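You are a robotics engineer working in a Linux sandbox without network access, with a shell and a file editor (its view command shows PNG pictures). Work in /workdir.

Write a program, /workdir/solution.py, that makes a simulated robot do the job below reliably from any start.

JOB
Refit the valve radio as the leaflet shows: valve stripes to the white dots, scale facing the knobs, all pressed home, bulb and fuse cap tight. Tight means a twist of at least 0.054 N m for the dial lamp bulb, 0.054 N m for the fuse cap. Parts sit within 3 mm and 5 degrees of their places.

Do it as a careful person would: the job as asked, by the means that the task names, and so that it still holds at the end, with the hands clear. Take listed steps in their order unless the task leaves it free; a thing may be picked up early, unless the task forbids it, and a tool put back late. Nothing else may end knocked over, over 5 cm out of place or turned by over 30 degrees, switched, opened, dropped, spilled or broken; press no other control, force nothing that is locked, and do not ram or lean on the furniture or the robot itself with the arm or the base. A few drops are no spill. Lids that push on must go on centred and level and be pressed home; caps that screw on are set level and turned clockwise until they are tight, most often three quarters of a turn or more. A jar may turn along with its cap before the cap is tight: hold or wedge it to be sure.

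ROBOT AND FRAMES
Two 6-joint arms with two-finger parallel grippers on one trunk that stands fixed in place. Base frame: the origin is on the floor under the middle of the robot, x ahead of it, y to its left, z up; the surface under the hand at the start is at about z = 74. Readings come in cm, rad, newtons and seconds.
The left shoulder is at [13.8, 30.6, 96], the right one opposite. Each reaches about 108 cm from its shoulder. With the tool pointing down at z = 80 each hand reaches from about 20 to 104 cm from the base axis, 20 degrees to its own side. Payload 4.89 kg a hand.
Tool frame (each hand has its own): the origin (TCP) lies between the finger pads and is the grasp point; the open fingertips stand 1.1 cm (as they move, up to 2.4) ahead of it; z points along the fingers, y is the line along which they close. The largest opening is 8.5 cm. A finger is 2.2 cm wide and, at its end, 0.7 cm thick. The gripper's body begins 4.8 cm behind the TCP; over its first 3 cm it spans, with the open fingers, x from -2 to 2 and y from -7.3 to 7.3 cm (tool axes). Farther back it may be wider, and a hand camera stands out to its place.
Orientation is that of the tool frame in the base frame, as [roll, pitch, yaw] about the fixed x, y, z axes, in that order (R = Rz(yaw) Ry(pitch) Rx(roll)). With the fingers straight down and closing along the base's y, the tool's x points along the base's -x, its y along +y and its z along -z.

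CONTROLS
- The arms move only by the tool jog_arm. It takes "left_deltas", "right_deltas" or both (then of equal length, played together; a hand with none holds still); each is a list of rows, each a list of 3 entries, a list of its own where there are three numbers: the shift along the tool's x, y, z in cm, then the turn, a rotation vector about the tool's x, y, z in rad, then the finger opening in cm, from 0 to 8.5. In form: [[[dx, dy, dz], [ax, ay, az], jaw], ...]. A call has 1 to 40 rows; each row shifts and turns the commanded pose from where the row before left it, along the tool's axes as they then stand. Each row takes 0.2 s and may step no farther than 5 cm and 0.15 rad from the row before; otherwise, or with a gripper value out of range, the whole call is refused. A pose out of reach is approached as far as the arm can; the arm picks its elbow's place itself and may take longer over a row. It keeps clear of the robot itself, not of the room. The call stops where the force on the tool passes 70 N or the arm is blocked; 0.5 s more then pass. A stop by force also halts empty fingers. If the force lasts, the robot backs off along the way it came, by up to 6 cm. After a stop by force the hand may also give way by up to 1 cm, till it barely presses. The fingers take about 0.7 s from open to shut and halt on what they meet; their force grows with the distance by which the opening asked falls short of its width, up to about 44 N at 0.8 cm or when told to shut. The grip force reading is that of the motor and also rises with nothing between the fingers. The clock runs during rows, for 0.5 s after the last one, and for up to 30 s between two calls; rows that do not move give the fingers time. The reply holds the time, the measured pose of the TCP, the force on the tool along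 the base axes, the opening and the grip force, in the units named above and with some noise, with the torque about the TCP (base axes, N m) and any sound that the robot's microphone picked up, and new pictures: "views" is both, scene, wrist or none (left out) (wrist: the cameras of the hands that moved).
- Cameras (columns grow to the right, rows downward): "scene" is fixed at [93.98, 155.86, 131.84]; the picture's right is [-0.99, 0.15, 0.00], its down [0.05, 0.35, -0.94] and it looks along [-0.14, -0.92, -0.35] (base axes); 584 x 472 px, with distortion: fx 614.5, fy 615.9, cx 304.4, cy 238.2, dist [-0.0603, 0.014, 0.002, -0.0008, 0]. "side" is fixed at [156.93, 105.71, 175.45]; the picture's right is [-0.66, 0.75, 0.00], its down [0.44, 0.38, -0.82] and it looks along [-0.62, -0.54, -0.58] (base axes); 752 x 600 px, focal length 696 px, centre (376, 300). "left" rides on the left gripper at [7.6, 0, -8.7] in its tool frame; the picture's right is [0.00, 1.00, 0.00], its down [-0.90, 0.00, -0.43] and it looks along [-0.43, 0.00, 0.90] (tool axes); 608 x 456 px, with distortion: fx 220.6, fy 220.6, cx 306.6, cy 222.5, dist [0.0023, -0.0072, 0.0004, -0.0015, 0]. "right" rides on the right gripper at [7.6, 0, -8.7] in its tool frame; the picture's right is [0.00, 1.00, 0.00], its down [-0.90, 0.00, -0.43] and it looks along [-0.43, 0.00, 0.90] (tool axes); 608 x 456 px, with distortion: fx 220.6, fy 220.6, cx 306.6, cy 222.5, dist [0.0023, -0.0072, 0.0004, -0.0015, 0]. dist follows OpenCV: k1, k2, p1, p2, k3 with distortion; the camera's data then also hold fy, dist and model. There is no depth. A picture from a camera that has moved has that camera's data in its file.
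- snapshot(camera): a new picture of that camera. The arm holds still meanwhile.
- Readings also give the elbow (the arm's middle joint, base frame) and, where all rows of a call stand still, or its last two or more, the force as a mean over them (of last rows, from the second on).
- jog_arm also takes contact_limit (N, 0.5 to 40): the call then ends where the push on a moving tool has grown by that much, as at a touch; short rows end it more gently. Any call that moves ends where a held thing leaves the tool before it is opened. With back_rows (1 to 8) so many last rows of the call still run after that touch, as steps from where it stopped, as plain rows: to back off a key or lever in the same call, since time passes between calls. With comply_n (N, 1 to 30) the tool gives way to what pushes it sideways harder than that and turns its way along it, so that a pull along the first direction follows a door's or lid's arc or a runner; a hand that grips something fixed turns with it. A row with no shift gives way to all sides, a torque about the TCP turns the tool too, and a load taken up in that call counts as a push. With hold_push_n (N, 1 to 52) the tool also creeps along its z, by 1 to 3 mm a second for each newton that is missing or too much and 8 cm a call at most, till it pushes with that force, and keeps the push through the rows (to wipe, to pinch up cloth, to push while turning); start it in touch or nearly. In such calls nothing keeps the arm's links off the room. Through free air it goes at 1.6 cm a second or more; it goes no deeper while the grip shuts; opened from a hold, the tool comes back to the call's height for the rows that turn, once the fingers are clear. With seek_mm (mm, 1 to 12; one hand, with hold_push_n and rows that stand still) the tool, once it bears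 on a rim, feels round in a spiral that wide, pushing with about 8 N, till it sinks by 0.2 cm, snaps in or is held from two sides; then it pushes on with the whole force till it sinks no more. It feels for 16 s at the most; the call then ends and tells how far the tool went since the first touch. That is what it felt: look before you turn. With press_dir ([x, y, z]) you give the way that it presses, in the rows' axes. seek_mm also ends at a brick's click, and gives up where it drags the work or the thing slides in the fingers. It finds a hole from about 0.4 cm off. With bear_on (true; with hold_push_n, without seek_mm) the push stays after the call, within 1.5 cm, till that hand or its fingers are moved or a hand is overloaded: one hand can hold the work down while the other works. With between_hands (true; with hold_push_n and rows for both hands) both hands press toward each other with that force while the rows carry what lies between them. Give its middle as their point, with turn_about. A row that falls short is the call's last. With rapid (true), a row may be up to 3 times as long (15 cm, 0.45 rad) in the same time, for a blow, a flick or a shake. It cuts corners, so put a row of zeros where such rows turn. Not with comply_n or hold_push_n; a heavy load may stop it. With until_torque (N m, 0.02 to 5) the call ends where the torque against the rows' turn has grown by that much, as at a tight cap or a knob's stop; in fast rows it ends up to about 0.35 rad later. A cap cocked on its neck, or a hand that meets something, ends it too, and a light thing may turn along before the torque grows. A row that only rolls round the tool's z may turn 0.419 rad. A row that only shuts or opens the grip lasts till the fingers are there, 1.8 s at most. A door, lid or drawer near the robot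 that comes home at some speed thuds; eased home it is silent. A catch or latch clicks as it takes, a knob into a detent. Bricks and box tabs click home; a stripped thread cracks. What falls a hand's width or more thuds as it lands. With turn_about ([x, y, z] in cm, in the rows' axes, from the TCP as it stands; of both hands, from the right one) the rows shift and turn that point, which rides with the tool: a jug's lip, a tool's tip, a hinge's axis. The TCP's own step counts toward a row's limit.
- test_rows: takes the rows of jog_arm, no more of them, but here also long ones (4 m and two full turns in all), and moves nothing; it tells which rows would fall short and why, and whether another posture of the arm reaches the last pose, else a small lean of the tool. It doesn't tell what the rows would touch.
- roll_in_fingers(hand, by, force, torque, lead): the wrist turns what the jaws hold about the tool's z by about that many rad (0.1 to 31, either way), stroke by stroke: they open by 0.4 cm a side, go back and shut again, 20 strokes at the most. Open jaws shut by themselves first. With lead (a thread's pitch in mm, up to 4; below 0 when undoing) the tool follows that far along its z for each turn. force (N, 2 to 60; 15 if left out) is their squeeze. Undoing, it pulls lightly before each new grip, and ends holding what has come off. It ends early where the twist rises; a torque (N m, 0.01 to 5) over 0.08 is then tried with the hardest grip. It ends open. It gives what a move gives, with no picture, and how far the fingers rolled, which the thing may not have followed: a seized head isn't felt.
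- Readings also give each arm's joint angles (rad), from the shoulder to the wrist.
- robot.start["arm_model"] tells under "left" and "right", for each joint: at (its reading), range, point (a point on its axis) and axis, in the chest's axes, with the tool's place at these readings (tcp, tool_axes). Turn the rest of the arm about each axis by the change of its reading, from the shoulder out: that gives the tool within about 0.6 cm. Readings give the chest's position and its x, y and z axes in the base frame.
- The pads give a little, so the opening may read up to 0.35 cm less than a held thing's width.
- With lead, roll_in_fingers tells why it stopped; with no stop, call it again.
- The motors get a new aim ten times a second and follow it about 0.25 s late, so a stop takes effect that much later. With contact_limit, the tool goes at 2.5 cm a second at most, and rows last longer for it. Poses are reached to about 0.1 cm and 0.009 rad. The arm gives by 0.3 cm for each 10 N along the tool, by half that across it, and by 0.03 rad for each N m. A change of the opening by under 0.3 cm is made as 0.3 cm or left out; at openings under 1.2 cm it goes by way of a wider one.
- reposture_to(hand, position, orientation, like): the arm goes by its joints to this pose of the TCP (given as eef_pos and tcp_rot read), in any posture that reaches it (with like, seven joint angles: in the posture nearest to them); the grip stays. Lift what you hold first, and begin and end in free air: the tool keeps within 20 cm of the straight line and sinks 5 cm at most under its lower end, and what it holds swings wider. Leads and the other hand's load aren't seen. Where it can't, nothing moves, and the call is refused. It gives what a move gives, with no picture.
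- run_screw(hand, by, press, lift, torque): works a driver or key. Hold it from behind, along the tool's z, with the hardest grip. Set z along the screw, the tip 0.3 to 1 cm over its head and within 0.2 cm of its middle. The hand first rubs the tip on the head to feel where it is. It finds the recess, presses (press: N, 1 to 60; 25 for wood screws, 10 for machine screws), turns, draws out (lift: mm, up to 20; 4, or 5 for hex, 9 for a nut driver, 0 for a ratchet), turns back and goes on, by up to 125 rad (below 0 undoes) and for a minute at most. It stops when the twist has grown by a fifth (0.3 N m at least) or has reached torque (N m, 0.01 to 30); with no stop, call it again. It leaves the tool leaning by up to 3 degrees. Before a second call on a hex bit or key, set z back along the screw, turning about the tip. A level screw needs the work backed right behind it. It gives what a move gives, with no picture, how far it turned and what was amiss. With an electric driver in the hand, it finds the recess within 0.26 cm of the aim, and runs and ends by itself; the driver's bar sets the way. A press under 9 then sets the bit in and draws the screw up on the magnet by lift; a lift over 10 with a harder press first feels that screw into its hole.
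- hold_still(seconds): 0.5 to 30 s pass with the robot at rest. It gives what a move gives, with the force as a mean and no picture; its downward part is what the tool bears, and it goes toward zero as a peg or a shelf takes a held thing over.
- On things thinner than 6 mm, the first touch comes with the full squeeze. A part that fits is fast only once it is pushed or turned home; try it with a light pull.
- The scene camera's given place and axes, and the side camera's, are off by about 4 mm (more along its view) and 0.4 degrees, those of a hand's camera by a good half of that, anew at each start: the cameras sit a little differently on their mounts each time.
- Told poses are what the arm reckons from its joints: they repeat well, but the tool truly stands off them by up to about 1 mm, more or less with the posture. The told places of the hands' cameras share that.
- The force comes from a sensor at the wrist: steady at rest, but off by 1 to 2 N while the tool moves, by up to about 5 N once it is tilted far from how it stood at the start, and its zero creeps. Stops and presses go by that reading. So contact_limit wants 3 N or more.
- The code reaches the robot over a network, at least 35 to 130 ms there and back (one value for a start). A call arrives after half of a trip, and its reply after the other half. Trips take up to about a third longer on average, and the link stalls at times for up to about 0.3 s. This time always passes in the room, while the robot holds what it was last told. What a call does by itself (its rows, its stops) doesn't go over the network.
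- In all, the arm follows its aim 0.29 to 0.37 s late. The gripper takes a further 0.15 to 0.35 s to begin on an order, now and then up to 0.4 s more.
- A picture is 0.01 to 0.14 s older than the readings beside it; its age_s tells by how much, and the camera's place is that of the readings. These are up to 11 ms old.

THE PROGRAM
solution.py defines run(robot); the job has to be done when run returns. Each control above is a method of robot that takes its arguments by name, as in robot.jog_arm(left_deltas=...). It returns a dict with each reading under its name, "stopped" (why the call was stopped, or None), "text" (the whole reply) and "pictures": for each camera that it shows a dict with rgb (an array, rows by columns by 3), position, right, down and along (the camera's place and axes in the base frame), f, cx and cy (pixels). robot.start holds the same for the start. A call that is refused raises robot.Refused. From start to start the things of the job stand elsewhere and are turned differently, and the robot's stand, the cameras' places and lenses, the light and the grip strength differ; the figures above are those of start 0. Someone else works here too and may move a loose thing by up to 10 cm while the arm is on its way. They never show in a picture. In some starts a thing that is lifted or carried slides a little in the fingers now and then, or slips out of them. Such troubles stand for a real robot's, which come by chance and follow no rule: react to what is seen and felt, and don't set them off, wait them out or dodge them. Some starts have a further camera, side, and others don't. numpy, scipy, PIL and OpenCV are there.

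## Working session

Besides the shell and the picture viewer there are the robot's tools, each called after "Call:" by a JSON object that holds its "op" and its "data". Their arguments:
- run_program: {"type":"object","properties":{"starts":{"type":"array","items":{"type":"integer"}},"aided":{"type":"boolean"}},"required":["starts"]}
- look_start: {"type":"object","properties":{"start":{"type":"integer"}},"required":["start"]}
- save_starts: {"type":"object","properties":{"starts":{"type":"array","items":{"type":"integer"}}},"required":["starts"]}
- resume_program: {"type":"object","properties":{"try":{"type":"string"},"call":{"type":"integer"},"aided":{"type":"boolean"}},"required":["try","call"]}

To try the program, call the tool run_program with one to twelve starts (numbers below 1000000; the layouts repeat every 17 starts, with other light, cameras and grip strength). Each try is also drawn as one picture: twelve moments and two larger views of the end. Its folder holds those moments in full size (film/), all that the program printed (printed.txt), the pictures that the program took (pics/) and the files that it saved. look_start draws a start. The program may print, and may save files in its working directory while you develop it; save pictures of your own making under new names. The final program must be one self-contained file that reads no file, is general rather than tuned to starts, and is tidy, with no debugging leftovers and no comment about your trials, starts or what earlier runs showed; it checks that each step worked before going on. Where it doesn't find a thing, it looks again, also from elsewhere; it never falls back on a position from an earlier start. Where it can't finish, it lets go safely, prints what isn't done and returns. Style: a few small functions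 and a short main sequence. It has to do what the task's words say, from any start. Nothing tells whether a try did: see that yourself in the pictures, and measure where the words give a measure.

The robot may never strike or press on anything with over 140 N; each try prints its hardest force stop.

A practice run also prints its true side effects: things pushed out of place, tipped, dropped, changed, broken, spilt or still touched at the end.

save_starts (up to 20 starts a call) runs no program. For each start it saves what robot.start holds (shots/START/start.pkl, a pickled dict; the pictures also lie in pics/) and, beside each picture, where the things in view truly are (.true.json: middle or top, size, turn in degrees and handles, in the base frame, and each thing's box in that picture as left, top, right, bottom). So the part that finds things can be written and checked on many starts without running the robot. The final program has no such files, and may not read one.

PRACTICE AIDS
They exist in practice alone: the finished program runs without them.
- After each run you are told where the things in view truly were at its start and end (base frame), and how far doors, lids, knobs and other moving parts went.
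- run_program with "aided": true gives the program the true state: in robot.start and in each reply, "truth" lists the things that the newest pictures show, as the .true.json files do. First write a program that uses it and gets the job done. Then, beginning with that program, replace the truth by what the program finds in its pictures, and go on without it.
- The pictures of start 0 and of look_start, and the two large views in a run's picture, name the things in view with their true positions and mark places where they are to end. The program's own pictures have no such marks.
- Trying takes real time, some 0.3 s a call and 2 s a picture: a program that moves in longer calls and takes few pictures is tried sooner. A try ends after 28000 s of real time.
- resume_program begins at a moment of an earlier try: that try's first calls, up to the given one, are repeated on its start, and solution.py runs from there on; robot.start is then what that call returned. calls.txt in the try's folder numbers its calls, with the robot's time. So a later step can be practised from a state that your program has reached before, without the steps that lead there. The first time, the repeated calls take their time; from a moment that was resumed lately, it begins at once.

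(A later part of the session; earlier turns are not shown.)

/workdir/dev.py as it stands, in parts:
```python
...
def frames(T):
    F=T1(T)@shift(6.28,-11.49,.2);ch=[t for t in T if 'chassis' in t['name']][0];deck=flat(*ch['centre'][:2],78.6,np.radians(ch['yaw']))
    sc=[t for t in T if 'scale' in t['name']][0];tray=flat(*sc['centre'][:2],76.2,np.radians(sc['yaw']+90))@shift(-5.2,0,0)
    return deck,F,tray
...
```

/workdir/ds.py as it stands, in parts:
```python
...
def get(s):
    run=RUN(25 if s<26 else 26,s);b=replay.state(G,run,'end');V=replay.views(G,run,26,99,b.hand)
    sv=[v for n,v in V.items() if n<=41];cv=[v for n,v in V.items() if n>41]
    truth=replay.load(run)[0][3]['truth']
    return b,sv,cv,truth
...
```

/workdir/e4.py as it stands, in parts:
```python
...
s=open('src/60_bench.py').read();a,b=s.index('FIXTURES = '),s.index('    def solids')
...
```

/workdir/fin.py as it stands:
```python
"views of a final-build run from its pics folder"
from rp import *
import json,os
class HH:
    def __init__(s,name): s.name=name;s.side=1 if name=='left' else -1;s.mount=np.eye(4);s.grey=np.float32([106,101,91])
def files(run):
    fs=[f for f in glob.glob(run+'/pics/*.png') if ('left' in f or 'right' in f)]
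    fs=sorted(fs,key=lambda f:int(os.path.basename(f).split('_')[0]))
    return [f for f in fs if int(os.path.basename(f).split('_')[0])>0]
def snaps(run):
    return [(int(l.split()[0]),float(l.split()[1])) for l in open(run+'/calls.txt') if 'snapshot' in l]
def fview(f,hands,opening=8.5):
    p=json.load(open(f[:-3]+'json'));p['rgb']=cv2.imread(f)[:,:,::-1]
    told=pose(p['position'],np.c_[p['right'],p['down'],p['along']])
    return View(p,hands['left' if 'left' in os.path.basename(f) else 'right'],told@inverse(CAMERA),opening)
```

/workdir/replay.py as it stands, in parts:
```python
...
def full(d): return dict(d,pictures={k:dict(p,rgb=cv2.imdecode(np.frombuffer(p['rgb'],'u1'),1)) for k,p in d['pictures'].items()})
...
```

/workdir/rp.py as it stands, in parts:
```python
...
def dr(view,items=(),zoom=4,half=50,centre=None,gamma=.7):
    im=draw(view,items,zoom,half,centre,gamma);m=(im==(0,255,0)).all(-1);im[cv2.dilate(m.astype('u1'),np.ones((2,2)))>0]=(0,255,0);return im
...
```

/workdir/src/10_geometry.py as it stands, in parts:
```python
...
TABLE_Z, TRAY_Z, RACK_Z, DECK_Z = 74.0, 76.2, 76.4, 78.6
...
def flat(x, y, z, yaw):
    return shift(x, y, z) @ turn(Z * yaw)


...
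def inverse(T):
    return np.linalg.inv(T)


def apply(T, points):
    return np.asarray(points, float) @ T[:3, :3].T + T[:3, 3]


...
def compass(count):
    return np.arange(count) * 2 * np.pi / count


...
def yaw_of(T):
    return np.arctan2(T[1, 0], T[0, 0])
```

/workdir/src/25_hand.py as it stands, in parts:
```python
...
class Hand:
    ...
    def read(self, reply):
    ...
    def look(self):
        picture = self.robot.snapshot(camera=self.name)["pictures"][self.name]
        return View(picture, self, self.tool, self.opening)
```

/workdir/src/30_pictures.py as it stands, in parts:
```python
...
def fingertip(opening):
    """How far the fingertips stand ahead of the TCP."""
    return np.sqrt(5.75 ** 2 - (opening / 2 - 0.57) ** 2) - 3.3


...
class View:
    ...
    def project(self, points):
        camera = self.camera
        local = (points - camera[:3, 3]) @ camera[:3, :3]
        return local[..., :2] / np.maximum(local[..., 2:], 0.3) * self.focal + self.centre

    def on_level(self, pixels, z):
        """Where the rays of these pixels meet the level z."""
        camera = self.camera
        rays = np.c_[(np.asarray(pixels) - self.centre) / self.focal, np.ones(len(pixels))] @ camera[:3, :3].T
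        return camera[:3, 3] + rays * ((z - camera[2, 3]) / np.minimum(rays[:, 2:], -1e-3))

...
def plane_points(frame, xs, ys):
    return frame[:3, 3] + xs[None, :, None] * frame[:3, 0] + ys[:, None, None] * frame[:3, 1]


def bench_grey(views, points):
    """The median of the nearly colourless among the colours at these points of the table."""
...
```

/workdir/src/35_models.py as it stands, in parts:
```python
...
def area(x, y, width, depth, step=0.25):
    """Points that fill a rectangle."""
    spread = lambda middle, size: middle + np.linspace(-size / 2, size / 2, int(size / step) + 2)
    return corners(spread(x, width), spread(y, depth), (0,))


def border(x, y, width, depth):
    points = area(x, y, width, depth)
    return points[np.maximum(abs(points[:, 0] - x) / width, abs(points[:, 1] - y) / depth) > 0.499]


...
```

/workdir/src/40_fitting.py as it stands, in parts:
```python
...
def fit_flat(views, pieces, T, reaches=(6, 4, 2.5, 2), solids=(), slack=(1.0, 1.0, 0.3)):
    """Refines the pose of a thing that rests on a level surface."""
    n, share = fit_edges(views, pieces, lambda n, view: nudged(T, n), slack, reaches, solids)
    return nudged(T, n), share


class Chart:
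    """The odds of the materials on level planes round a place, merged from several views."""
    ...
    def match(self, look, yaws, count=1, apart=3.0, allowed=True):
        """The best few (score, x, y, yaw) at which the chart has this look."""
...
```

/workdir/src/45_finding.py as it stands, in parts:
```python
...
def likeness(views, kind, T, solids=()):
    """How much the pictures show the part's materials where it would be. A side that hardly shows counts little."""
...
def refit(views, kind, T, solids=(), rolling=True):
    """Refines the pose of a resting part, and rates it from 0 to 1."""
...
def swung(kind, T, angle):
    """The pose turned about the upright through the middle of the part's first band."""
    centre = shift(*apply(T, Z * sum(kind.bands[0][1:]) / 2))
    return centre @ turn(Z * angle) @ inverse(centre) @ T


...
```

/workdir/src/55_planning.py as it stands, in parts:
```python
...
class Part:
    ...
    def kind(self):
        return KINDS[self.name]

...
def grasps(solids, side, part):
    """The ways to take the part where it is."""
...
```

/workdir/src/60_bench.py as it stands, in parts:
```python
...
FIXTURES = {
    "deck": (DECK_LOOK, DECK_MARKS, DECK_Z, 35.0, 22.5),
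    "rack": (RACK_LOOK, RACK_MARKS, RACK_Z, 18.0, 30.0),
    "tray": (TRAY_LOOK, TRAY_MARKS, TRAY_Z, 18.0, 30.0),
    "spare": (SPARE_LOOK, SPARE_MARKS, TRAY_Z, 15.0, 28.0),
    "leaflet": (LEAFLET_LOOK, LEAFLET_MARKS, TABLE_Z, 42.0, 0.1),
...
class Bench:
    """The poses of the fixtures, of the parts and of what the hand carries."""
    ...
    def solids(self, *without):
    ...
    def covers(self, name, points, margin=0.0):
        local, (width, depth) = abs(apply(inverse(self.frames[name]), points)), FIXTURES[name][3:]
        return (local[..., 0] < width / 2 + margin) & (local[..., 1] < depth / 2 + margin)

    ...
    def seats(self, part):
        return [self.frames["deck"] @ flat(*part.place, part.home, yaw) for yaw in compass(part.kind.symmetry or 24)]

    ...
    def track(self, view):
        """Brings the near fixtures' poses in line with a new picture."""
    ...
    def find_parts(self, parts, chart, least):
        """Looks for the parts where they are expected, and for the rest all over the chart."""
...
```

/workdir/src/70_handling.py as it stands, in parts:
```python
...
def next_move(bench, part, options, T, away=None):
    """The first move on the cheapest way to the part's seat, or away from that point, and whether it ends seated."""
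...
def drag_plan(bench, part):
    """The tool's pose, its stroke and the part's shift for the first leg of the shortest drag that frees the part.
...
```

```bash
cd /workdir; cat > dragstat.py <<'EOF'
import re,glob,numpy as np
rows=[]
for f in sorted(glob.glob('runs/0[23]*_start*/log.txt')):
    L=open(f).read().splitlines()
    for i,l in enumerate(L):
        if 'drag_plan -> (' in l:
            v=np.array([float(x) for x in re.findall(r'-?\d+\.\d*',l.split('->')[1])]).reshape(2,3)
            if np.linalg.norm(v[0])<1.5*np.linalg.norm(v[1]): continue
            pre=[k for k in L[:i] if 'inspect ->' in k][-1];nm=[k for k in L[:i] if 'inspect ' in k and '->' not in k][-1].split('inspect ')[1]
            post=[k for k in L[i:] if 'inspect ->' in k]
            if not post: continue
            g=lambda s:np.array([float(x) for x in re.findall(r'-?\d+\.\d*',s.split('->')[1])[:3]])
            d=g(post[0])-g(pre);u=v[1]/np.linalg.norm(v[1])
            print(f[5:-8],nm,'wanted %.1f got %.1f side %.1f'%(np.linalg.norm(v[1]),d@u,np.cross(u,d)[2]))
EOF
python dragstat.py 2>&1 | tail -60; grep -m3 "inspect ->" runs/035_start102/log.txt
```

```text
029_start34 rectifier wanted 1.6 got 1.9 side -0.1
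029_start34 mixer wanted 0.8 got 0.9 side 0.1
029_start35 rectifier wanted 1.6 got 0.9 side -0.0
029_start35 rectifier wanted 1.5 got 1.5 side 0.0
029_start38 output wanted 1.5 got 1.3 side -0.0
029_start45 amplifier wanted 1.5 got 1.5 side -0.0
029_start47 detector wanted 1.5 got 2.4 side 5.4
029_start47 detector wanted 0.8 got 1.5 side 5.5
029_start48 output wanted 1.5 got 2.1 side 0.0
029_start48 rectifier wanted 0.8 got -0.9 side 0.0
029_start48 rectifier wanted 1.5 got 1.3 side -0.1
029_start48 amplifier wanted 1.5 got 1.3 side -0.1
031_start56 amplifier wanted 0.8 got 0.8 side 0.1
031_start57 rectifier wanted 0.8 got 0.5 side 0.0
031_start57 rectifier wanted 0.8 got 0.9 side -0.0
031_start61 capacitor wanted 0.8 got 1.7 side 0.0
031_start61 detector wanted 0.8 got 0.2 side 0.0
032_start73 amplifier wanted 0.8 got 0.9 side 0.2
032_start81 detector wanted 1.6 got 1.8 side -0.0
032_start81 detector wanted 0.8 got 0.7 side 0.0
034_start85 rectifier wanted 1.6 got 1.9 side -0.1
034_start90 amplifier wanted 0.8 got 0.7 side 0.1
034_start91 rectifier wanted 0.8 got 0.7 side 0.0
034_start95 capacitor wanted 1.6 got 1.2 side -0.0
034_start95 detector wanted 0.8 got 0.8 side 0.0
035_start102 rectifier wanted 1.6 got 2.2 side -0.0
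035_start107 amplifier wanted 0.8 got 0.8 side 0.1
035_start108 rectifier wanted 0.8 got 0.5 side -0.0
035_start109 bulb wanted 0.8 got 0.6 side -0.1
  57  114s c 50   inspect -> (106.26 47.32 75.10 up yaw-135 tilt0.0) roll_known True 
 105  188s c 51   inspect -> (48.60 0.89 76.20 up yaw141 tilt0.0) roll_known True 
 190  300s c 53   inspect -> (106.58 53.52 75.48 ax137 el0) roll_known True 
```

```bash
cd /workdir; cat >> fin.py <<'EOF'
def rebuild(run):
    "bench after the first survey, from the pictures alone"
    H={k:HH(k) for k in ('left','right')};fs=files(run);S=snaps(run);it=iter(fs)
    for h in H.values(): h.tool=np.eye(4);h.tool[1,3]=0;h.play=lambda *a,**k:True;h.jaw=8.5
    first=fview(fs[0],H).hand
    for h in H.values(): h.tool[1,3]=0 if h is first else 50;h.look=lambda:fview(next(it),H)
    G['look_down']=lambda hand,*a:hand.look();G['swing']=lambda *a:[];G['travel']=lambda *a:None;G['look_at']=lambda b,*a:b.hand.look()
    b=G['overview'].__wrapped__([H['left'],H['right']]) if hasattr(G['overview'],'__wrapped__') else G['overview']([H['left'],H['right']])
    G['calibrate'](b);G['survey'](b)
    return b,H,dict(zip([s[0] for s in S],fs))
EOF
cat > a115.py <<'EOF'
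import replay
_e=replay.env
def env(opt={}):
    import glob
    G={'__name__':'sol'}
    for f in sorted(glob.glob('/workdir/src/[0-8]*.py')): exec(compile(open(f).read(),f,'exec'),G)
    G['_p']=_e()['_p'];return G
replay.env=env
from fin import *
b,H,F=rebuild('runs/036_start115')
print({k:P(v) for k,v in b.frames.items()})
for p in b.parts: print(p.name,P(p.T),round(p.rating,2))
p=b.parts[7];V=[fview(F[n],H) for n in (561,563)]
b.track(V[1]);b.find_parts([p],Chart(V,p.middle,16,.25),.42);print(P(p.T),p.rating,p.middle)
for q in b.parts[:7]: q.T=b.seats(q)[0];q.fitted=True
print(len(grasps(b.solids(p),1,p)))
pl=drag_plan(b,p);print(pl)
print('rack-local valve',(inverse(b.frames['rack'])@p.T).round(2), apply(inverse(b.frames['rack']),p.middle))
print('tip in valve frame',apply(inverse(p.T)@pl[0],Z*fingertip(0)), 'tool axes',(inverse(p.T)@pl[0])[:3,:3].round(2))
for px in ([330,150],[380,215],[420,270]): print(apply(inverse(b.frames['rack']),V[1].on_level([px],74)[0]))
c=V[1].project(np.array([78,66.8,75.]))
for u in ([770-600,0],[1000-600,243],[1200-600,480]):
    px=np.round(c)-100+np.array(u)/3;print('edge',apply(inverse(b.frames['rack']),V[1].on_level([px],74)[0]))
cv2.imwrite('/tmp/o.png',np.hstack([dr(v,[(p.kind.pieces,p.T)],zoom=4,half=70,centre=p.middle) for v in V]))
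pickle.dump((b.frames,[q.T for q in b.parts],b.rim),open('/tmp/b115.pkl','wb'))
EOF
python a115.py 2>&1 | tail -60
```

```text
{'deck': '(73.40 28.46 78.60 up yaw-135 tilt0.0)', 'rack': '(90.22 54.81 76.40 up yaw-135 tilt0.0)', 'tray': '(50.98 2.86 76.20 up yaw-127 tilt0.0)', 'leaflet': '(88.23 18.91 74.00 up yaw-135 tilt0.0)', 'spare': '(105.67 69.65 76.20 up yaw45 tilt0.0)'}
aerial (102.81 51.16 75.10 up yaw-135 tilt0.0) 0.83
scale (47.78 -1.30 76.20 up yaw143 tilt0.0) 0.74
coil can (74.58 54.59 75.48 ax135 el0) 0.7
coil can (104.54 57.38 75.48 ax140 el0) 0.61
capacitor (63.99 44.50 75.53 ax30 el0) 0.86
bulb (52.77 31.86 74.65 ax55 el0) 0.81
detector (109.06 49.94 75.52 ax-135 el-2) 0.53
output (81.36 69.39 75.47 ax-135 el0) 0.45
rectifier (98.40 46.65 75.10 up yaw-135 tilt0.0) 0.61
mixer (113.04 52.31 75.52 ax-109 el-2) 0.71
amplifier (105.33 40.36 75.52 ax-162 el-2) 0.49
screening can (63.84 0.88 76.20 up yaw-127 tilt0.0) 0.63
screening can (60.07 -4.14 76.20 up yaw-127 tilt0.0) 0.6
fuse (47.59 6.71 74.80 up yaw-127 tilt0.0) 0.96
plug (68.39 53.45 75.00 ax-20 el0) 0.74
fuse cap (44.34 12.33 76.20 up yaw-127 tilt0.0) 0.71
knob (53.32 5.49 76.20 up yaw-127 tilt0.0) 0.81
knob (58.96 4.35 76.20 up yaw-127 tilt0.0) 0.77
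knob (55.67 -0.01 76.20 up yaw-127 tilt0.0) 0.66
(81.38 69.35 75.47 ax-137 el0) 0.46681143717715456 [78.3  66.47 75.47]
0
(array([[-0.71, -0.71, -0.  , 79.7 ],
       [-0.71,  0.71,  0.  , 67.23],
       [ 0.  ,  0.  , -1.  , 79.36],
       [ 0.  ,  0.  ,  0.  ,  1.  ]]), array([-1.14,  1.13,  0.  ]), array([-0.57,  0.56,  0.  ]))
rack-local valve [[  0.02  -0.03   1.    -4.06]
 [  0.63  -0.77  -0.04 -16.54]
 [  0.77   0.63   0.    -0.93]
 [  0.     0.     0.     1.  ]] [  0.16 -16.69  -0.93]
tip in valve frame [1.39 0.62 2.69] tool axes [[ 0.02 -0.63 -0.77]
 [-0.03  0.77 -0.63]
 [ 1.    0.03 -0.  ]]
[ -6.37 -20.81  -2.4 ]
[-15.82 -19.99  -2.4 ]
[-25.92 -18.88  -2.4 ]
edge [  7.68 -20.37  -2.4 ]
edge [ -0.94 -20.43  -2.4 ]
edge [-11.44 -19.88  -2.4 ]
```

View /tmp/o.png

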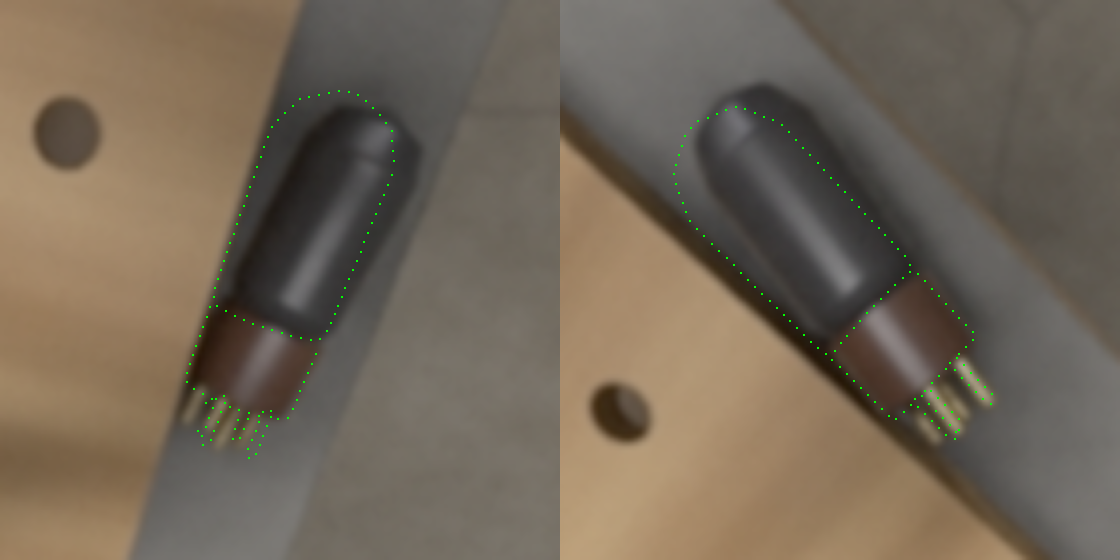

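```bash
cd /workdir; cat > plain.py <<'EOF'
import replay
_e=replay.env
def env(opt={}):
    import glob,os
    G={'__name__':'sol'}
    for f in sorted(glob.glob(os.environ.get('SRC','/workdir/src')+'/[0-8]*.py')): exec(compile(open(f).read(),f,'exec'),G)
    G['_p']=_e()['_p'];return G
replay.env=env
EOF
cat > a115b.py <<'EOF'
import plain
from fin import *
b,H,F=rebuild('runs/036_start115')
p=b.parts[7];V=[fview(F[n],H) for n in (561,563)]
b.track(V[1]);b.find_parts([p],Chart(V,p.middle,16,.25),.42);print(P(p.T),p.rating,p.middle)
for q in b.parts[:7]: q.T=b.seats(q)[0];q.fitted=True
so=b.solids(p);R=[]
for a in (0,-.08,-.12,-.16,-.2,-.25,.08,.16,.25):
    T,r=refit(V,p.kind,swung(p.kind,p.T,a),so);print(a,P(T),round(r,2),round(likeness(V,p.kind,T,so),2));R.append((r,a,T))
p.T=max(R)[2]
o=grasps(b.solids(p),1,p);print(len(o),[(round(g.slack,1),round(g.cost,1)) for g in o])
print(next_move(b,p,o,p.T))
pl=drag_plan(b,p);print(pl)
EOF
python a115b.py 2>&1 | tail -40; cat ds.py | head -60; cat a6.py | head -50
```

```text
(81.38 69.35 75.47 ax-137 el0) 0.46681143717715456 [78.3  66.47 75.47]
0 (81.39 69.34 75.47 ax-137 el0) 0.43 0.81
-0.08 (81.64 69.02 75.47 ax-146 el0) 0.65 0.81
-0.12 (81.64 69.00 75.47 ax-146 el0) 0.63 0.81
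-0.16 (81.64 69.01 75.47 ax-146 el0) 0.62 0.81
-0.2 (81.63 69.02 75.47 ax-146 el0) 0.64 0.81
-0.25 (81.63 69.03 75.47 ax-146 el0) 0.63 0.81
0.08 (81.31 69.45 75.47 ax-131 el0) 0.38 0.79
0.16 (81.22 69.52 75.47 ax-130 el0) 0.34 0.79
0.25 (81.18 69.58 75.47 ax-127 el0) 0.33 0.78
5 [(0.2, np.float64(6.6)), (0.2, np.float64(6.7)), (0.2, np.float64(6.0)), (0.2, np.float64(6.1)), (0.2, np.float64(6.1))]
(Grasp(hold=array([[-0.42, -0.83, -0.36,  1.06],
       [-0.64,  0.55, -0.54,  1.6 ],
       [ 0.64, -0.  , -0.77,  7.87],
       [ 0.  ,  0.  ,  0.  ,  1.  ]]), width=np.float64(2.94), slack=0.2, cost=np.float64(6.961137013337504), firm=np.False_, goal=array([[ 0.7 , -0.71,  0.  , 83.33],
       [ 0.71,  0.7 ,  0.  , 52.81],
       [ 0.  ,  0.  ,  1.  , 75.1 ],
       [ 0.  ,  0.  ,  0.  ,  1.  ]]), origin=None), False)
(array([[-0.87, -0.5 ,  0.  , 79.4 ],
       [-0.5 ,  0.87, -0.  , 67.5 ],
       [ 0.  , -0.  , -1.  , 79.36],
       [ 0.  ,  0.  ,  0.  ,  1.  ]]), array([-1.24, -0.84,  0.  ]), array([-1.24, -0.84,  0.  ]))
"dataset of surveys and close looks, starts 17..33"
from rp import *
import os
KEY={'aerial':'aerial','scale':'scale','coil can':'coil','capacitor':'capac','detector':'detector','output':'output','rectifier':'rectifier','mixer':'mixer','amplifier':'amplifier','plug':'plug','fuse':'mains','screening can':'screening'}
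def get(s):
    run=RUN(25 if s<26 else 26,s);b=replay.state(G,run,'end');V=replay.views(G,run,26,99,b.hand)
    sv=[v for n,v in V.items() if n<=41];cv=[v for n,v in V.items() if n>41]
    truth=replay.load(run)[0][3]['truth']
    return b,sv,cv,truth
def labels(s): return pk('v/labels2.pkl')[s]
if __name__=='__main__':
    out={}
    for s in range(17,34):
        b,sv,cv,truth=get(s);sc=pk(f'v/scene{s-17}.pkl');L=[];msg=[]
        for name,T in sc['parts']:
            k=KINDS[name];T2,r=refit(sv+cv if name!='aerial' else sv,k,T)
            if name in KEY:
                c=min((np.array(t['centre']) for t in truth if KEY[name] in t['name']),key=lambda c:np.linalg.norm(c-middle_of(k,T2)))
                e=np.linalg.norm((c-middle_of(k,T2))[:2])
                if e>.25: msg.append(f'{name} off {e:.2f}')
            else: msg.append(f'{name} {middle_of(k,T2)} r{r:.2f} found {[p.middle for p in b.parts if p.name==name and p.T is not None]}')
            L.append((name,T2))
        used=set()
        for p in b.parts:
            if not any(p.name==n for n,_ in sc['parts']):
                for i,T in enumerate(b.stands(p)):
                    if (p.name,i) not in used: used.add((p.name,i));L.append((p.name,T));break
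        out[s]=L
        bad=[p.name+('' if p.T is not None else '(none)') for p in b.parts if p.T is None or not any(n==p.name and np.linalg.norm(middle_of(p.kind,T)-p.middle)<.5 and T[:3,2]@p.T[:3,2]>.97 for n,T in L)]
        print(s,len(L),msg,'BAD',bad,'spare' in b.frames)
    pickle.dump(out,open('v/labels2.pkl','wb'))
from ds import *
G['_log']=lambda *a:None
for s in map(int,sys.argv[1:]):
    b,sv,cv,truth=get(s);L=labels(s);t0=time.process_time()
    for p in b.parts: p.T=None
    b.find_parts(b.parts,Chart(sv,b.frames['deck'][:3,3],60,1/3),.25);bad=[]
    for p in b.parts:
        if p.T is None: bad.append(p.name+' none');continue
        n,U=min(L,key=lambda e:np.linalg.norm(p.middle-middle_of(KINDS[e[0]],e[1])));d=np.linalg.norm(p.middle-middle_of(KINDS[n],U))
        if n!=p.name or d>.4 or p.T[:3,2]@U[:3,2]<.97: bad.append('%s r%.2f %s on %s %.1f %.1f'%(p.name,p.rating,'U' if is_upright(p.T) else 'L',n,d,p.T[:3,2]@U[:3,2]))
    print(s,bad,'low',[(p.name,round(float(p.rating),2)) for p in b.parts if p.T is not None and p.rating<.4],'cpu%.0f'%(time.process_time()-t0),flush=True)
```

```bash
cd /workdir; cat > fixstat.py <<'EOF'
import plain
from fin import *
runs=[r for r in sorted(glob.glob('runs/03[0-6]_start*')) if os.path.isdir(r+'/pics')]
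seen=set();k=int(sys.argv[1]);out={}
for run in runs:
    s=int(run.split('start')[1])
    if s in seen or s%2!=k: continue
    fs=files(run)
    if len(fs)<9: continue
    seen.add(s)
    H={k:HH(k) for k in ('left','right')};V=[fview(f,H) for f in fs[:4]]
    if len({v.hand for v in V})<2: continue
    for h in H.values(): h.grey = 0.93 * bench_grey([v for v in V if v.hand is h], area(70, 30 * h.side, 50, 60, 1.0) + TABLE_Z * Z)
    chart=Chart(V,(70,0),85,.5);b=Bench(H['left']);points = plane_points(np.eye(4), chart.xs, chart.ys);msg=[]
    for name in ('deck','rack','tray'):
        look, marks, z = FIXTURES[name][:3]
        allowed=np.full(points.shape[:2], True)
        for other in set(b.frames) - {name}: allowed &= ~b.covers(other, points, 5)
        C=[]
        for score,x,y,yaw in chart.match(look, compass(90),3,10, allowed=allowed):
            T,sh=fit_flat(chart.views, marks, flat(x, y, z, yaw));C.append((score,sh,T))
        b.frames[name]=max(C,key=lambda c:c[0]+c[1]/2)[2];D=inverse(b.frames['deck'])
        msg.append(name+' '+' '.join('%.2f/%.2f'%c[:2] for c in C[:2])+(' @%.0f,%.0f,%.0f'%(*(D@b.frames[name])[:2,3],np.degrees(yaw_of(D@b.frames[name]))) if name!='deck' else ''))
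    print(s,s%17,' | '.join(msg),'grey %.0f %.0f'%(H['left'].grey[1],H['right'].grey[1]),flush=True)
EOF
(OMP_NUM_THREADS=1 python fixstat.py 0 > /tmp/f0.txt 2>&1 &) ; OMP_NUM_THREADS=1 python fixstat.py 1 > /tmp/f1.txt 2>&1; sleep 15; cat /tmp/f0.txt /tmp/f1.txt | sort -k2,2n -k1,1n | cut -c1-140
```

```text
34 0 deck 1.05/0.77 0.61/0.24 | rack 0.78/0.81 0.37/0.55 @-30,-7,0 | tray 0.78/0.70 0.65/0.42 @32,-4,6 grey 118 60
51 0 deck 1.07/0.88 0.60/0.33 | rack 0.88/0.87 0.40/0.51 @-30,-7,-0 | tray 0.81/0.75 0.67/0.34 @32,-4,6 grey 121 59
85 0 deck 1.14/0.67 0.59/0.30 | rack 0.87/0.85 0.42/0.40 @-30,-7,0 | tray 0.72/0.66 0.62/0.59 @32,-3,6 grey 102 55
102 0 deck 1.20/0.76 0.64/0.27 | rack 0.89/0.90 0.42/0.40 @-30,-7,-0 | tray 0.76/0.68 0.63/0.38 @32,-4,6 grey 102 58
119 0 deck 1.16/0.83 0.64/0.30 | rack 0.84/0.89 0.41/0.60 @-31,-7,0 | tray 0.78/0.75 0.64/0.30 @32,-4,6 grey 98 65
35 1 deck 0.97/0.78 0.50/0.18 | rack 0.84/0.85 0.49/0.58 @-30,-7,0 | tray 0.90/0.86 0.70/0.36 @33,-2,-16 grey 107 59
52 1 deck 1.11/0.81 0.50/0.17 | rack 0.94/0.93 0.49/0.55 @-31,-7,-0 | tray 0.89/0.75 0.67/0.35 @33,-2,-16 grey 98 63
69 1 deck 1.06/0.71 0.49/0.14 | rack 0.91/0.85 0.53/0.35 @-31,-7,0 | tray 0.87/0.62 0.70/0.38 @33,-2,-16 grey 113 62
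86 1 deck 1.03/0.75 0.50/0.18 | rack 0.88/0.84 0.49/0.58 @-30,-7,-0 | tray 0.89/0.66 0.67/0.32 @33,-2,-16 grey 107 54
103 1 deck 1.03/0.76 0.49/0.20 | rack 0.84/0.85 0.52/0.53 @-31,-7,0 | tray 0.83/0.62 0.65/0.34 @33,-2,-16 grey 87 54
120 1 deck 1.04/0.83 0.50/0.18 | rack 0.95/0.86 0.55/0.42 @-30,-7,-0 | tray 0.91/0.66 0.71/0.25 @33,-2,-15 grey 114 62
36 2 deck 1.04/0.80 0.50/0.21 | rack 0.95/0.84 0.48/0.48 @-31,-7,-0 | tray 0.93/0.78 0.69/0.22 @34,-9,-5 grey 101 56
53 2 deck 1.00/0.89 0.49/0.19 | rack 0.86/0.90 0.49/0.58 @-30,-7,-0 | tray 0.92/0.85 0.70/0.35 @34,-9,-5 grey 108 65
70 2 deck 1.06/0.74 0.50/0.18 | rack 0.85/0.76 0.48/0.39 @-31,-7,-0 | tray 0.88/0.56 0.69/0.46 @34,-9,-5 grey 113 55
87 2 deck 1.01/0.68 0.48/0.18 | rack 0.91/0.81 0.47/0.30 @-30,-7,-0 | tray 0.86/0.46 0.73/0.19 @34,-9,-5 grey 111 66
104 2 deck 0.93/0.66 0.50/0.18 | rack 0.76/0.76 0.50/0.33 @-30,-7,-0 | tray 0.91/0.55 0.71/0.38 @34,-9,-5 grey 123 61
121 2 deck 1.00/0.64 0.49/0.18 | rack 0.91/0.82 0.47/0.33 @-30,-7,-0 | tray 0.91/0.53 0.72/0.23 @34,-9,-5 grey 123 61
37 3 deck 1.00/0.89 0.49/0.20 | rack 0.83/0.73 0.62/0.52 @-31,-7,-1 | tray 1.02/0.72 0.69/0.26 @29,-7,-5 grey 111 62
88 3 deck 1.00/0.77 0.48/0.18 | rack 0.82/0.79 0.61/0.49 @-31,-7,-1 | tray 1.03/0.72 0.70/0.26 @29,-7,-4 grey 119 55
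105 3 deck 1.06/0.76 0.48/0.22 | rack 0.76/0.86 0.61/0.62 @-31,-7,-1 | tray 0.99/0.66 0.68/0.20 @29,-7,-4 grey 96 53
122 3 deck 1.07/0.79 0.49/0.35 | rack 0.91/0.83 0.58/0.45 @-31,-7,-1 | tray 0.99/0.60 0.69/0.17 @29,-7,-4 grey 98 55
38 4 deck 1.08/0.86 0.60/0.33 | rack 0.92/0.88 0.48/0.53 @29,10,-173 | tray 0.85/0.58 0.67/0.26 @-33,3,-168 grey 105 59
72 4 deck 1.10/0.69 0.62/0.25 | rack 0.93/0.86 0.44/0.34 @29,10,-173 | tray 0.85/0.49 0.69/0.25 @-34,3,-169 grey 104 76
89 4 deck 1.07/0.88 0.60/0.26 | rack 0.90/0.91 0.49/0.59 @29,10,-173 | tray 0.93/0.70 0.71/0.32 @-33,3,-168 grey 107 55
106 4 deck 1.09/0.91 0.64/0.32 | rack 0.85/0.90 0.48/0.52 @29,10,-173 | tray 0.79/0.77 0.65/0.20 @-33,3,-168 grey 89 55
123 4 deck 1.03/0.63 0.62/0.25 | rack 0.84/0.76 0.47/0.37 @28,10,-173 | tray 0.78/0.57 0.67/0.33 @-33,3,-168 grey 97 66
56 5 deck 0.92/0.80 0.49/0.20 | rack 0.86/0.73 0.65/0.50 @-30,-6,-1 | tray 0.98/0.84 0.67/0.13 @31,-10,-1 grey 77 110
73 5 deck 0.84/0.86 0.49/0.21 | rack 0.84/0.73 0.62/0.61 @-30,-6,-2 | tray 0.98/0.98 0.65/0.13 @31,-10,-1 grey 55 118
90 5 deck 0.92/0.84 0.48/0.22 | rack 0.80/0.88 0.61/0.50 @-30,-6,-1 | tray 0.96/0.85 0.65/0.14 @31,-10,-1 grey 57 101
107 5 deck 0.96/0.83 0.48/0.18 | rack 0.86/0.74 0.59/0.50 @-30,-6,-1 | tray 0.97/0.74 0.64/0.09 @31,-9,-1 grey 49 104
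57 6 deck 1.09/0.69 0.51/0.29 | rack 0.82/0.79 0.40/0.38 @-30,-7,-0 | tray 0.69/0.42 0.62/0.22 @31,-5,-0 grey 71 57
91 6 deck 1.07/0.81 0.48/0.18 | rack 0.97/0.80 0.51/0.44 @-31,-7,-0 | tray 0.89/0.69 0.73/0.25 @31,-5,-1 grey 119 58
108 6 deck 1.10/0.87 0.51/0.37 | rack 0.95/0.93 0.51/0.57 @-30,-7,-0 | tray 0.90/0.77 0.69/0.31 @31,-5,-1 grey 109 55
58 7 deck 1.06/0.87 0.62/0.29 | rack 0.78/0.85 0.60/0.40 @1,-36,90 | tray 0.95/0.77 0.69/0.17 @-3,25,84 grey 98 60
75 7 deck 1.03/0.80 0.62/0.24 | rack 0.77/0.86 0.59/0.36 @1,-36,90 | tray 0.95/0.63 0.69/0.18 @-3,25,84 grey 105 53
92 7 deck 1.07/0.85 0.62/0.27 | rack 0.75/0.90 0.57/0.57 @1,-36,90 | tray 0.91/0.83 0.67/0.20 @-3,25,84 grey 80 57
109 7 deck 1.07/0.76 0.63/0.25 | rack 0.84/0.86 0.62/0.54 @1,-37,90 | tray 1.05/0.68 0.68/0.18 @-3,25,84 grey 100 59
42 8 deck 1.05/0.86 0.48/0.18 | rack 0.89/0.88 0.47/0.52 @-31,-7,-0 | tray 0.89/0.68 0.68/0.42 @34,-3,-14 grey 103 56
59 8 deck 1.05/0.70 0.50/0.17 | rack 0.90/0.73 0.48/0.48 @-30,-7,-0 | tray 0.85/0.60 0.66/0.37 @34,-3,-13 grey 92 61
76 8 deck 1.05/0.64 0.50/0.17 | rack 0.91/0.80 0.46/0.41 @-30,-7,0 | tray 0.82/0.42 0.69/0.40 @34,-3,-13 grey 120 60
93 8 deck 1.09/0.82 0.49/0.16 | rack 0.95/0.91 0.52/0.60 @-30,-7,-0 | tray 0.91/0.66 0.70/0.38 @34,-3,-14 grey 105 62
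110 8 deck 0.98/0.88 0.50/0.15 | rack 0.96/0.92 0.47/0.65 @-31,-7,-0 | tray 0.90/0.82 0.74/0.36 @34,-3,-14 grey 124 60
43 9 deck 0.97/0.60 0.55/0.26 | rack 0.80/0.50 0.70/0.53 @1,-33,86 | tray 1.02/0.59 0.67/0.12 @6,30,90 grey 73 109
77 9 deck 1.09/0.79 0.57/0.30 | rack 0.84/0.89 0.67/0.54 @0,-32,86 | tray 1.02/0.77 0.67/0.16 @6,29,90 grey 60 102
94 9 deck 1.01/0.93 0.62/0.33 | rack 0.75/0.85 0.65/0.49 @0,-33,86 | tray 0.99/0.87 0.66/0.13 @6,29,90 grey 65 106
111 9 deck 1.01/0.87 0.58/0.30 | rack 0.78/0.78 0.66/0.60 @0,-33,86 | tray 1.02/0.81 0.67/0.12 @5,30,90 grey 64 106
61 10 deck 1.12/0.89 0.58/0.34 | rack 0.89/0.82 0.38/0.37 @-30,-7,0 | tray 0.66/0.86 0.65/0.44 @34,4,-7 grey 101 47
95 10 deck 1.12/0.73 0.55/0.30 | rack 0.85/0.81 0.37/0.44 @-30,-7,-0 | tray 0.75/0.58 0.67/0.38 @34,3,-7 grey 106 56
112 10 deck 1.14/0.71 0.53/0.30 | rack 0.83/0.82 0.35/0.64 @-31,-7,0 | tray 0.64/0.77 0.64/0.40 @34,4,-7 grey 94 55
45 11 deck 1.19/0.80 0.65/0.31 | rack 0.96/0.93 0.43/0.52 @-10,34,-78 | tray 0.83/0.67 0.64/0.40 @4,-26,-74 grey 97 54
79 11 deck 1.13/0.70 0.64/0.28 | rack 0.77/0.75 0.37/0.34 @-10,34,-77 | tray 0.77/0.40 0.66/0.40 @4,-26,-74 grey 96 59
113 11 deck 1.19/0.68 0.67/0.30 | rack 0.82/0.80 0.48/0.52 @-10,34,-78 | tray 0.85/0.58 0.64/0.37 @3,-26,-74 grey 105 59
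46 12 deck 1.05/0.78 0.49/0.16 | rack 0.89/0.86 0.47/0.45 @-30,-7,0 | tray 0.88/0.67 0.68/0.21 @32,-9,3 grey 99 57
63 12 deck 0.95/0.78 0.49/0.21 | rack 0.89/0.67 0.51/0.56 @-31,-7,1 | tray 0.92/0.60 0.70/0.21 @32,-9,3 grey 105 58
97 12 deck 1.10/0.87 0.50/0.16 | rack 0.88/0.87 0.48/0.56 @-31,-7,0 | tray 0.91/0.80 0.70/0.46 @32,-9,4 grey 111 59
114 12 deck 1.03/0.77 0.50/0.19 | rack 0.87/0.83 0.51/0.47 @-31,-7,-0 | tray 0.92/0.62 0.68/0.24 @32,-9,3 grey 100 60
47 13 deck 1.08/0.59 0.50/0.31 | rack 0.98/0.70 0.42/0.47 @-31,-7,0 | tray 0.77/0.55 0.68/0.29 @34,2,8 grey 94 53
64 13 deck 1.05/0.69 0.50/0.19 | rack 1.01/0.80 0.41/0.37 @-30,-7,-0 | tray 0.79/0.46 0.70/0.30 @34,2,8 grey 109 61
81 13 deck 0.97/0.87 0.50/0.23 | rack 0.90/0.87 0.39/0.60 @-31,-7,0 | tray 0.75/0.78 0.70/0.32 @34,2,7 grey 119 49
115 13 deck 0.95/0.75 0.50/0.17 | rack 0.81/0.88 0.43/0.54 @-30,-7,0 | tray 0.78/0.63 0.69/0.22 @34,2,8 grey 113 60
48 14 deck 0.96/0.75 0.50/0.35 | rack 0.75/0.73 0.49/0.51 @-30,-7,0 | tray 0.88/0.69 0.69/0.34 @33,-9,0 grey 108 57
65 14 deck 1.05/0.74 0.51/0.36 | rack 0.87/0.86 0.51/0.55 @-30,-7,-0 | tray 0.90/0.74 0.67/0.20 @33,-9,0 grey 97 60
82 14 deck 1.08/0.79 0.50/0.20 | rack 0.95/0.91 0.48/0.56 @-31,-7,-0 | tray 0.88/0.66 0.68/0.35 @33,-9,0 grey 97 59
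116 14 deck 1.03/0.63 0.49/0.19 | rack 0.95/0.80 0.50/0.44 @-30,-7,0 | tray 0.92/0.53 0.71/0.38 @33,-9,1 grey 112 59
49 15 deck 1.16/0.90 0.57/0.38 | rack 0.93/0.86 0.46/0.46 @-29,-8,-1 | tray 0.86/0.79 0.65/0.20 @29,-5,-3 grey 109 52
66 15 deck 1.02/0.68 0.53/0.29 | rack 0.84/0.71 0.45/0.37 @-29,-8,-1 | tray 0.86/0.63 0.65/0.50 @29,-5,-2 grey 116 56
83 15 deck 1.13/0.82 0.58/0.30 | rack 0.85/0.76 0.47/0.46 @-29,-8,-0 | tray 0.86/0.78 0.65/0.48 @29,-5,-3 grey 91 56
100 15 deck 1.14/0.77 0.54/0.40 | rack 0.91/0.85 0.46/0.55 @-29,-8,-0 | tray 0.89/0.70 0.66/0.21 @29,-6,-3 grey 110 57
117 15 deck 1.16/0.76 0.56/0.34 | rack 0.91/0.83 0.47/0.44 @-29,-8,-0 | tray 0.83/0.67 0.65/0.20 @29,-5,-3 grey 99 57
84 16 deck 1.02/0.87 0.48/0.36 | rack 0.88/0.89 0.48/0.49 @-31,-8,-2 | tray 0.84/0.68 0.65/0.27 @34,-7,5 grey 94 58
101 16 deck 0.94/0.66 0.50/0.20 | rack 0.92/0.75 0.47/0.60 @-31,-8,-2 | tray 0.89/0.60 0.71/0.26 @34,-7,5 grey 117 61
118 16 deck 0.98/0.86 0.49/0.35 | rack 0.91/0.91 0.46/0.48 @-31,-8,-2 | tray 0.85/0.69 0.69/0.21 @34,-6,5 grey 103 59
```

```bash
cd /workdir; cat > fixstat2.py <<'EOF'
import plain
from fin import *
runs=[r for r in sorted(glob.glob('runs/03[0-6]_start*')) if os.path.isdir(r+'/pics')]
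seen=set();k=int(sys.argv[1]);out={}
for run in runs:
    s=int(run.split('start')[1])
    if s in seen or s%2!=k: continue
    fs=files(run)
    if len(fs)<9: continue
    seen.add(s)
    H={k:HH(k) for k in ('left','right')};V=[fview(f,H) for f in fs[:4]]
    if len({v.hand for v in V})<2: continue
    for h in H.values(): h.grey = 0.93 * bench_grey([v for v in V if v.hand is h], area(70, 30 * h.side, 50, 60, 1.0) + TABLE_Z * Z)
    chart=Chart(V,(70,0),85,.5);b=Bench(H['left']);points = plane_points(np.eye(4), chart.xs, chart.ys);msg=[]
    for name in ('deck','rack','tray'):
        if name=='rack':
            pts=np.concatenate([apply(b.frames['deck'], border(0, 0, 35+m,22.5+m)) for m in (6,9,12)]);pts[:,2]=TABLE_Z
            for h in H.values(): h.grey=1.1*bench_grey([v for v in V if v.hand is h],pts)
            chart=Chart(V,(70,0),85,.5)
        look, marks, z = FIXTURES[name][:3]
        allowed=np.full(points.shape[:2], True)
        for other in set(b.frames) - {name}: allowed &= ~b.covers(other, points, 5)
        C=[]
        for score,x,y,yaw in chart.match(look, compass(90),3,10, allowed=allowed):
            T,sh=fit_flat(chart.views, marks, flat(x, y, z, yaw));C.append((score,sh,T))
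        b.frames[name]=max(C,key=lambda c:c[0]+c[1]/2)[2];D=inverse(b.frames['deck'])
        if name!='deck': msg.append(name+' '+' '.join('%.2f/%.2f'%c[:2] for c in C[:2])+(' @%.0f,%.0f,%.0f'%(*(D@b.frames[name])[:2,3],np.degrees(yaw_of(D@b.frames[name])))))
    print(s,s%17,' | '.join(msg),'grey %.0f %.0f'%(H['left'].grey[1],H['right'].grey[1]),flush=True)
EOF
(OMP_NUM_THREADS=1 python fixstat2.py 0 > /tmp/g0.txt 2>&1 &) ; OMP_NUM_THREADS=1 python fixstat2.py 1 > /tmp/g1.txt 2>&1; sleep 15; cat /tmp/g0.txt /tmp/g1.txt | sort -k2,2n -k1,1n | cut -c1-140 | awk '$2==0||$2==3||$2==4||$2==5||$2==6||$2==9||$2==10||$2==11||$2==13'
```

```text
34 0 rack 0.79/0.81 0.42/0.52 @-30,-7,0 | tray 0.89/0.68 0.66/0.20 @32,-4,6 grey 122 131
51 0 rack 0.90/0.87 0.45/0.51 @-30,-7,-0 | tray 0.90/0.74 0.68/0.31 @32,-4,6 grey 126 117
85 0 rack 0.89/0.86 0.43/0.39 @-30,-7,0 | tray 0.82/0.63 0.66/0.20 @32,-3,6 grey 105 113
102 0 rack 0.91/0.90 0.43/0.38 @-30,-7,-0 | tray 0.87/0.68 0.65/0.35 @32,-4,6 grey 104 119
119 0 rack 0.87/0.88 0.44/0.58 @-31,-7,0 | tray 0.87/0.73 0.67/0.30 @32,-4,6 grey 100 118
37 3 rack 0.76/0.73 0.63/0.50 @-31,-7,-1 | tray 1.02/0.72 0.69/0.18 @29,-7,-5 grey 101 117
88 3 rack 0.77/0.79 0.62/0.48 @-31,-7,-1 | tray 1.04/0.73 0.70/0.18 @29,-7,-4 grey 114 105
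105 3 rack 0.75/0.85 0.62/0.59 @-31,-7,-1 | tray 1.02/0.66 0.68/0.18 @29,-7,-4 grey 95 98
122 3 rack 0.88/0.83 0.61/0.46 @-31,-7,-1 | tray 1.01/0.57 0.69/0.17 @29,-7,-4 grey 89 114
38 4 rack 0.94/0.88 0.49/0.48 @29,10,-173 | tray 0.93/0.55 0.71/0.21 @-33,3,-168 grey 117 122
72 4 rack 0.98/0.85 0.47/0.34 @29,10,-173 | tray 0.93/0.47 0.73/0.25 @-34,3,-169 grey 114 150
89 4 rack 0.95/0.91 0.51/0.56 @29,10,-173 | tray 1.00/0.65 0.74/0.32 @-33,3,-168 grey 118 121
106 4 rack 0.91/0.90 0.51/0.50 @29,10,-173 | tray 0.91/0.75 0.69/0.39 @-33,3,-168 grey 98 119
123 4 rack 0.89/0.76 0.49/0.34 @28,10,-173 | tray 0.87/0.58 0.70/0.29 @-33,3,-169 grey 107 136
56 5 rack 0.89/0.73 0.65/0.46 @-30,-6,-1 | tray 1.00/0.81 0.68/0.09 @31,-10,-1 grey 137 113
73 5 rack 0.86/0.74 0.61/0.61 @-30,-6,-2 | tray 0.98/0.98 0.66/0.11 @31,-10,-1 grey 94 120
90 5 rack 0.82/0.88 0.60/0.48 @-30,-6,-1 | tray 0.98/0.84 0.65/0.13 @31,-10,-1 grey 98 103
107 5 rack 0.88/0.75 0.59/0.49 @-30,-6,-1 | tray 0.99/0.77 0.65/0.12 @31,-9,-1 grey 90 106
57 6 rack 0.81/0.78 0.44/0.35 @-30,-7,-0 | tray 0.72/0.40 0.64/0.21 @31,-5,-0 grey 69 112
91 6 rack 0.98/0.79 0.54/0.43 @-31,-7,-0 | tray 0.95/0.67 0.74/0.26 @31,-5,-1 grey 119 115
108 6 rack 0.95/0.93 0.52/0.55 @-30,-7,-0 | tray 0.95/0.76 0.70/0.31 @31,-5,-1 grey 107 107
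43 9 rack 0.85/0.50 0.66/0.51 @1,-33,86 | tray 1.03/0.59 0.69/0.42 @6,30,90 grey 133 124
77 9 rack 0.91/0.89 0.65/0.51 @0,-32,86 | tray 1.02/0.76 0.69/0.14 @6,29,90 grey 116 116
94 9 rack 0.83/0.85 0.61/0.49 @0,-33,86 | tray 1.01/0.87 0.67/0.09 @6,29,90 grey 120 119
111 9 rack 0.83/0.78 0.63/0.58 @0,-33,86 | tray 1.03/0.81 0.67/0.11 @5,30,90 grey 121 119
61 10 rack 0.91/0.81 0.41/0.47 @-30,-7,0 | tray 0.77/0.85 0.65/0.40 @34,4,-7 grey 100 97
95 10 rack 0.85/0.81 0.44/0.39 @-30,-7,-0 | tray 0.82/0.59 0.67/0.38 @34,3,-7 grey 104 107
112 10 rack 0.86/0.82 0.44/0.46 @-31,-7,0 | tray 0.76/0.74 0.65/0.40 @34,4,-7 grey 96 116
45 11 rack 1.00/0.93 0.48/0.50 @-10,34,-78 | tray 0.94/0.66 0.68/0.16 @4,-26,-74 grey 108 120
79 11 rack 0.79/0.74 0.44/0.30 @-10,34,-77 | tray 0.88/0.38 0.69/0.18 @4,-26,-74 grey 105 126
113 11 rack 0.87/0.80 0.51/0.50 @-10,34,-78 | tray 0.95/0.58 0.68/0.19 @3,-26,-74 grey 114 118
47 13 rack 0.96/0.69 0.46/0.44 @-31,-7,0 | tray 0.83/0.55 0.68/0.29 @34,2,8 grey 89 104
64 13 rack 0.98/0.79 0.46/0.51 @-30,-7,-0 | tray 0.85/0.45 0.68/0.38 @34,2,8 grey 104 121
81 13 rack 0.90/0.86 0.43/0.58 @-31,-7,0 | tray 0.85/0.77 0.71/0.33 @34,2,7 grey 119 103
115 13 rack 0.79/0.88 0.47/0.52 @-30,-7,0 | tray 0.86/0.63 0.68/0.23 @34,2,8 grey 113 116
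```

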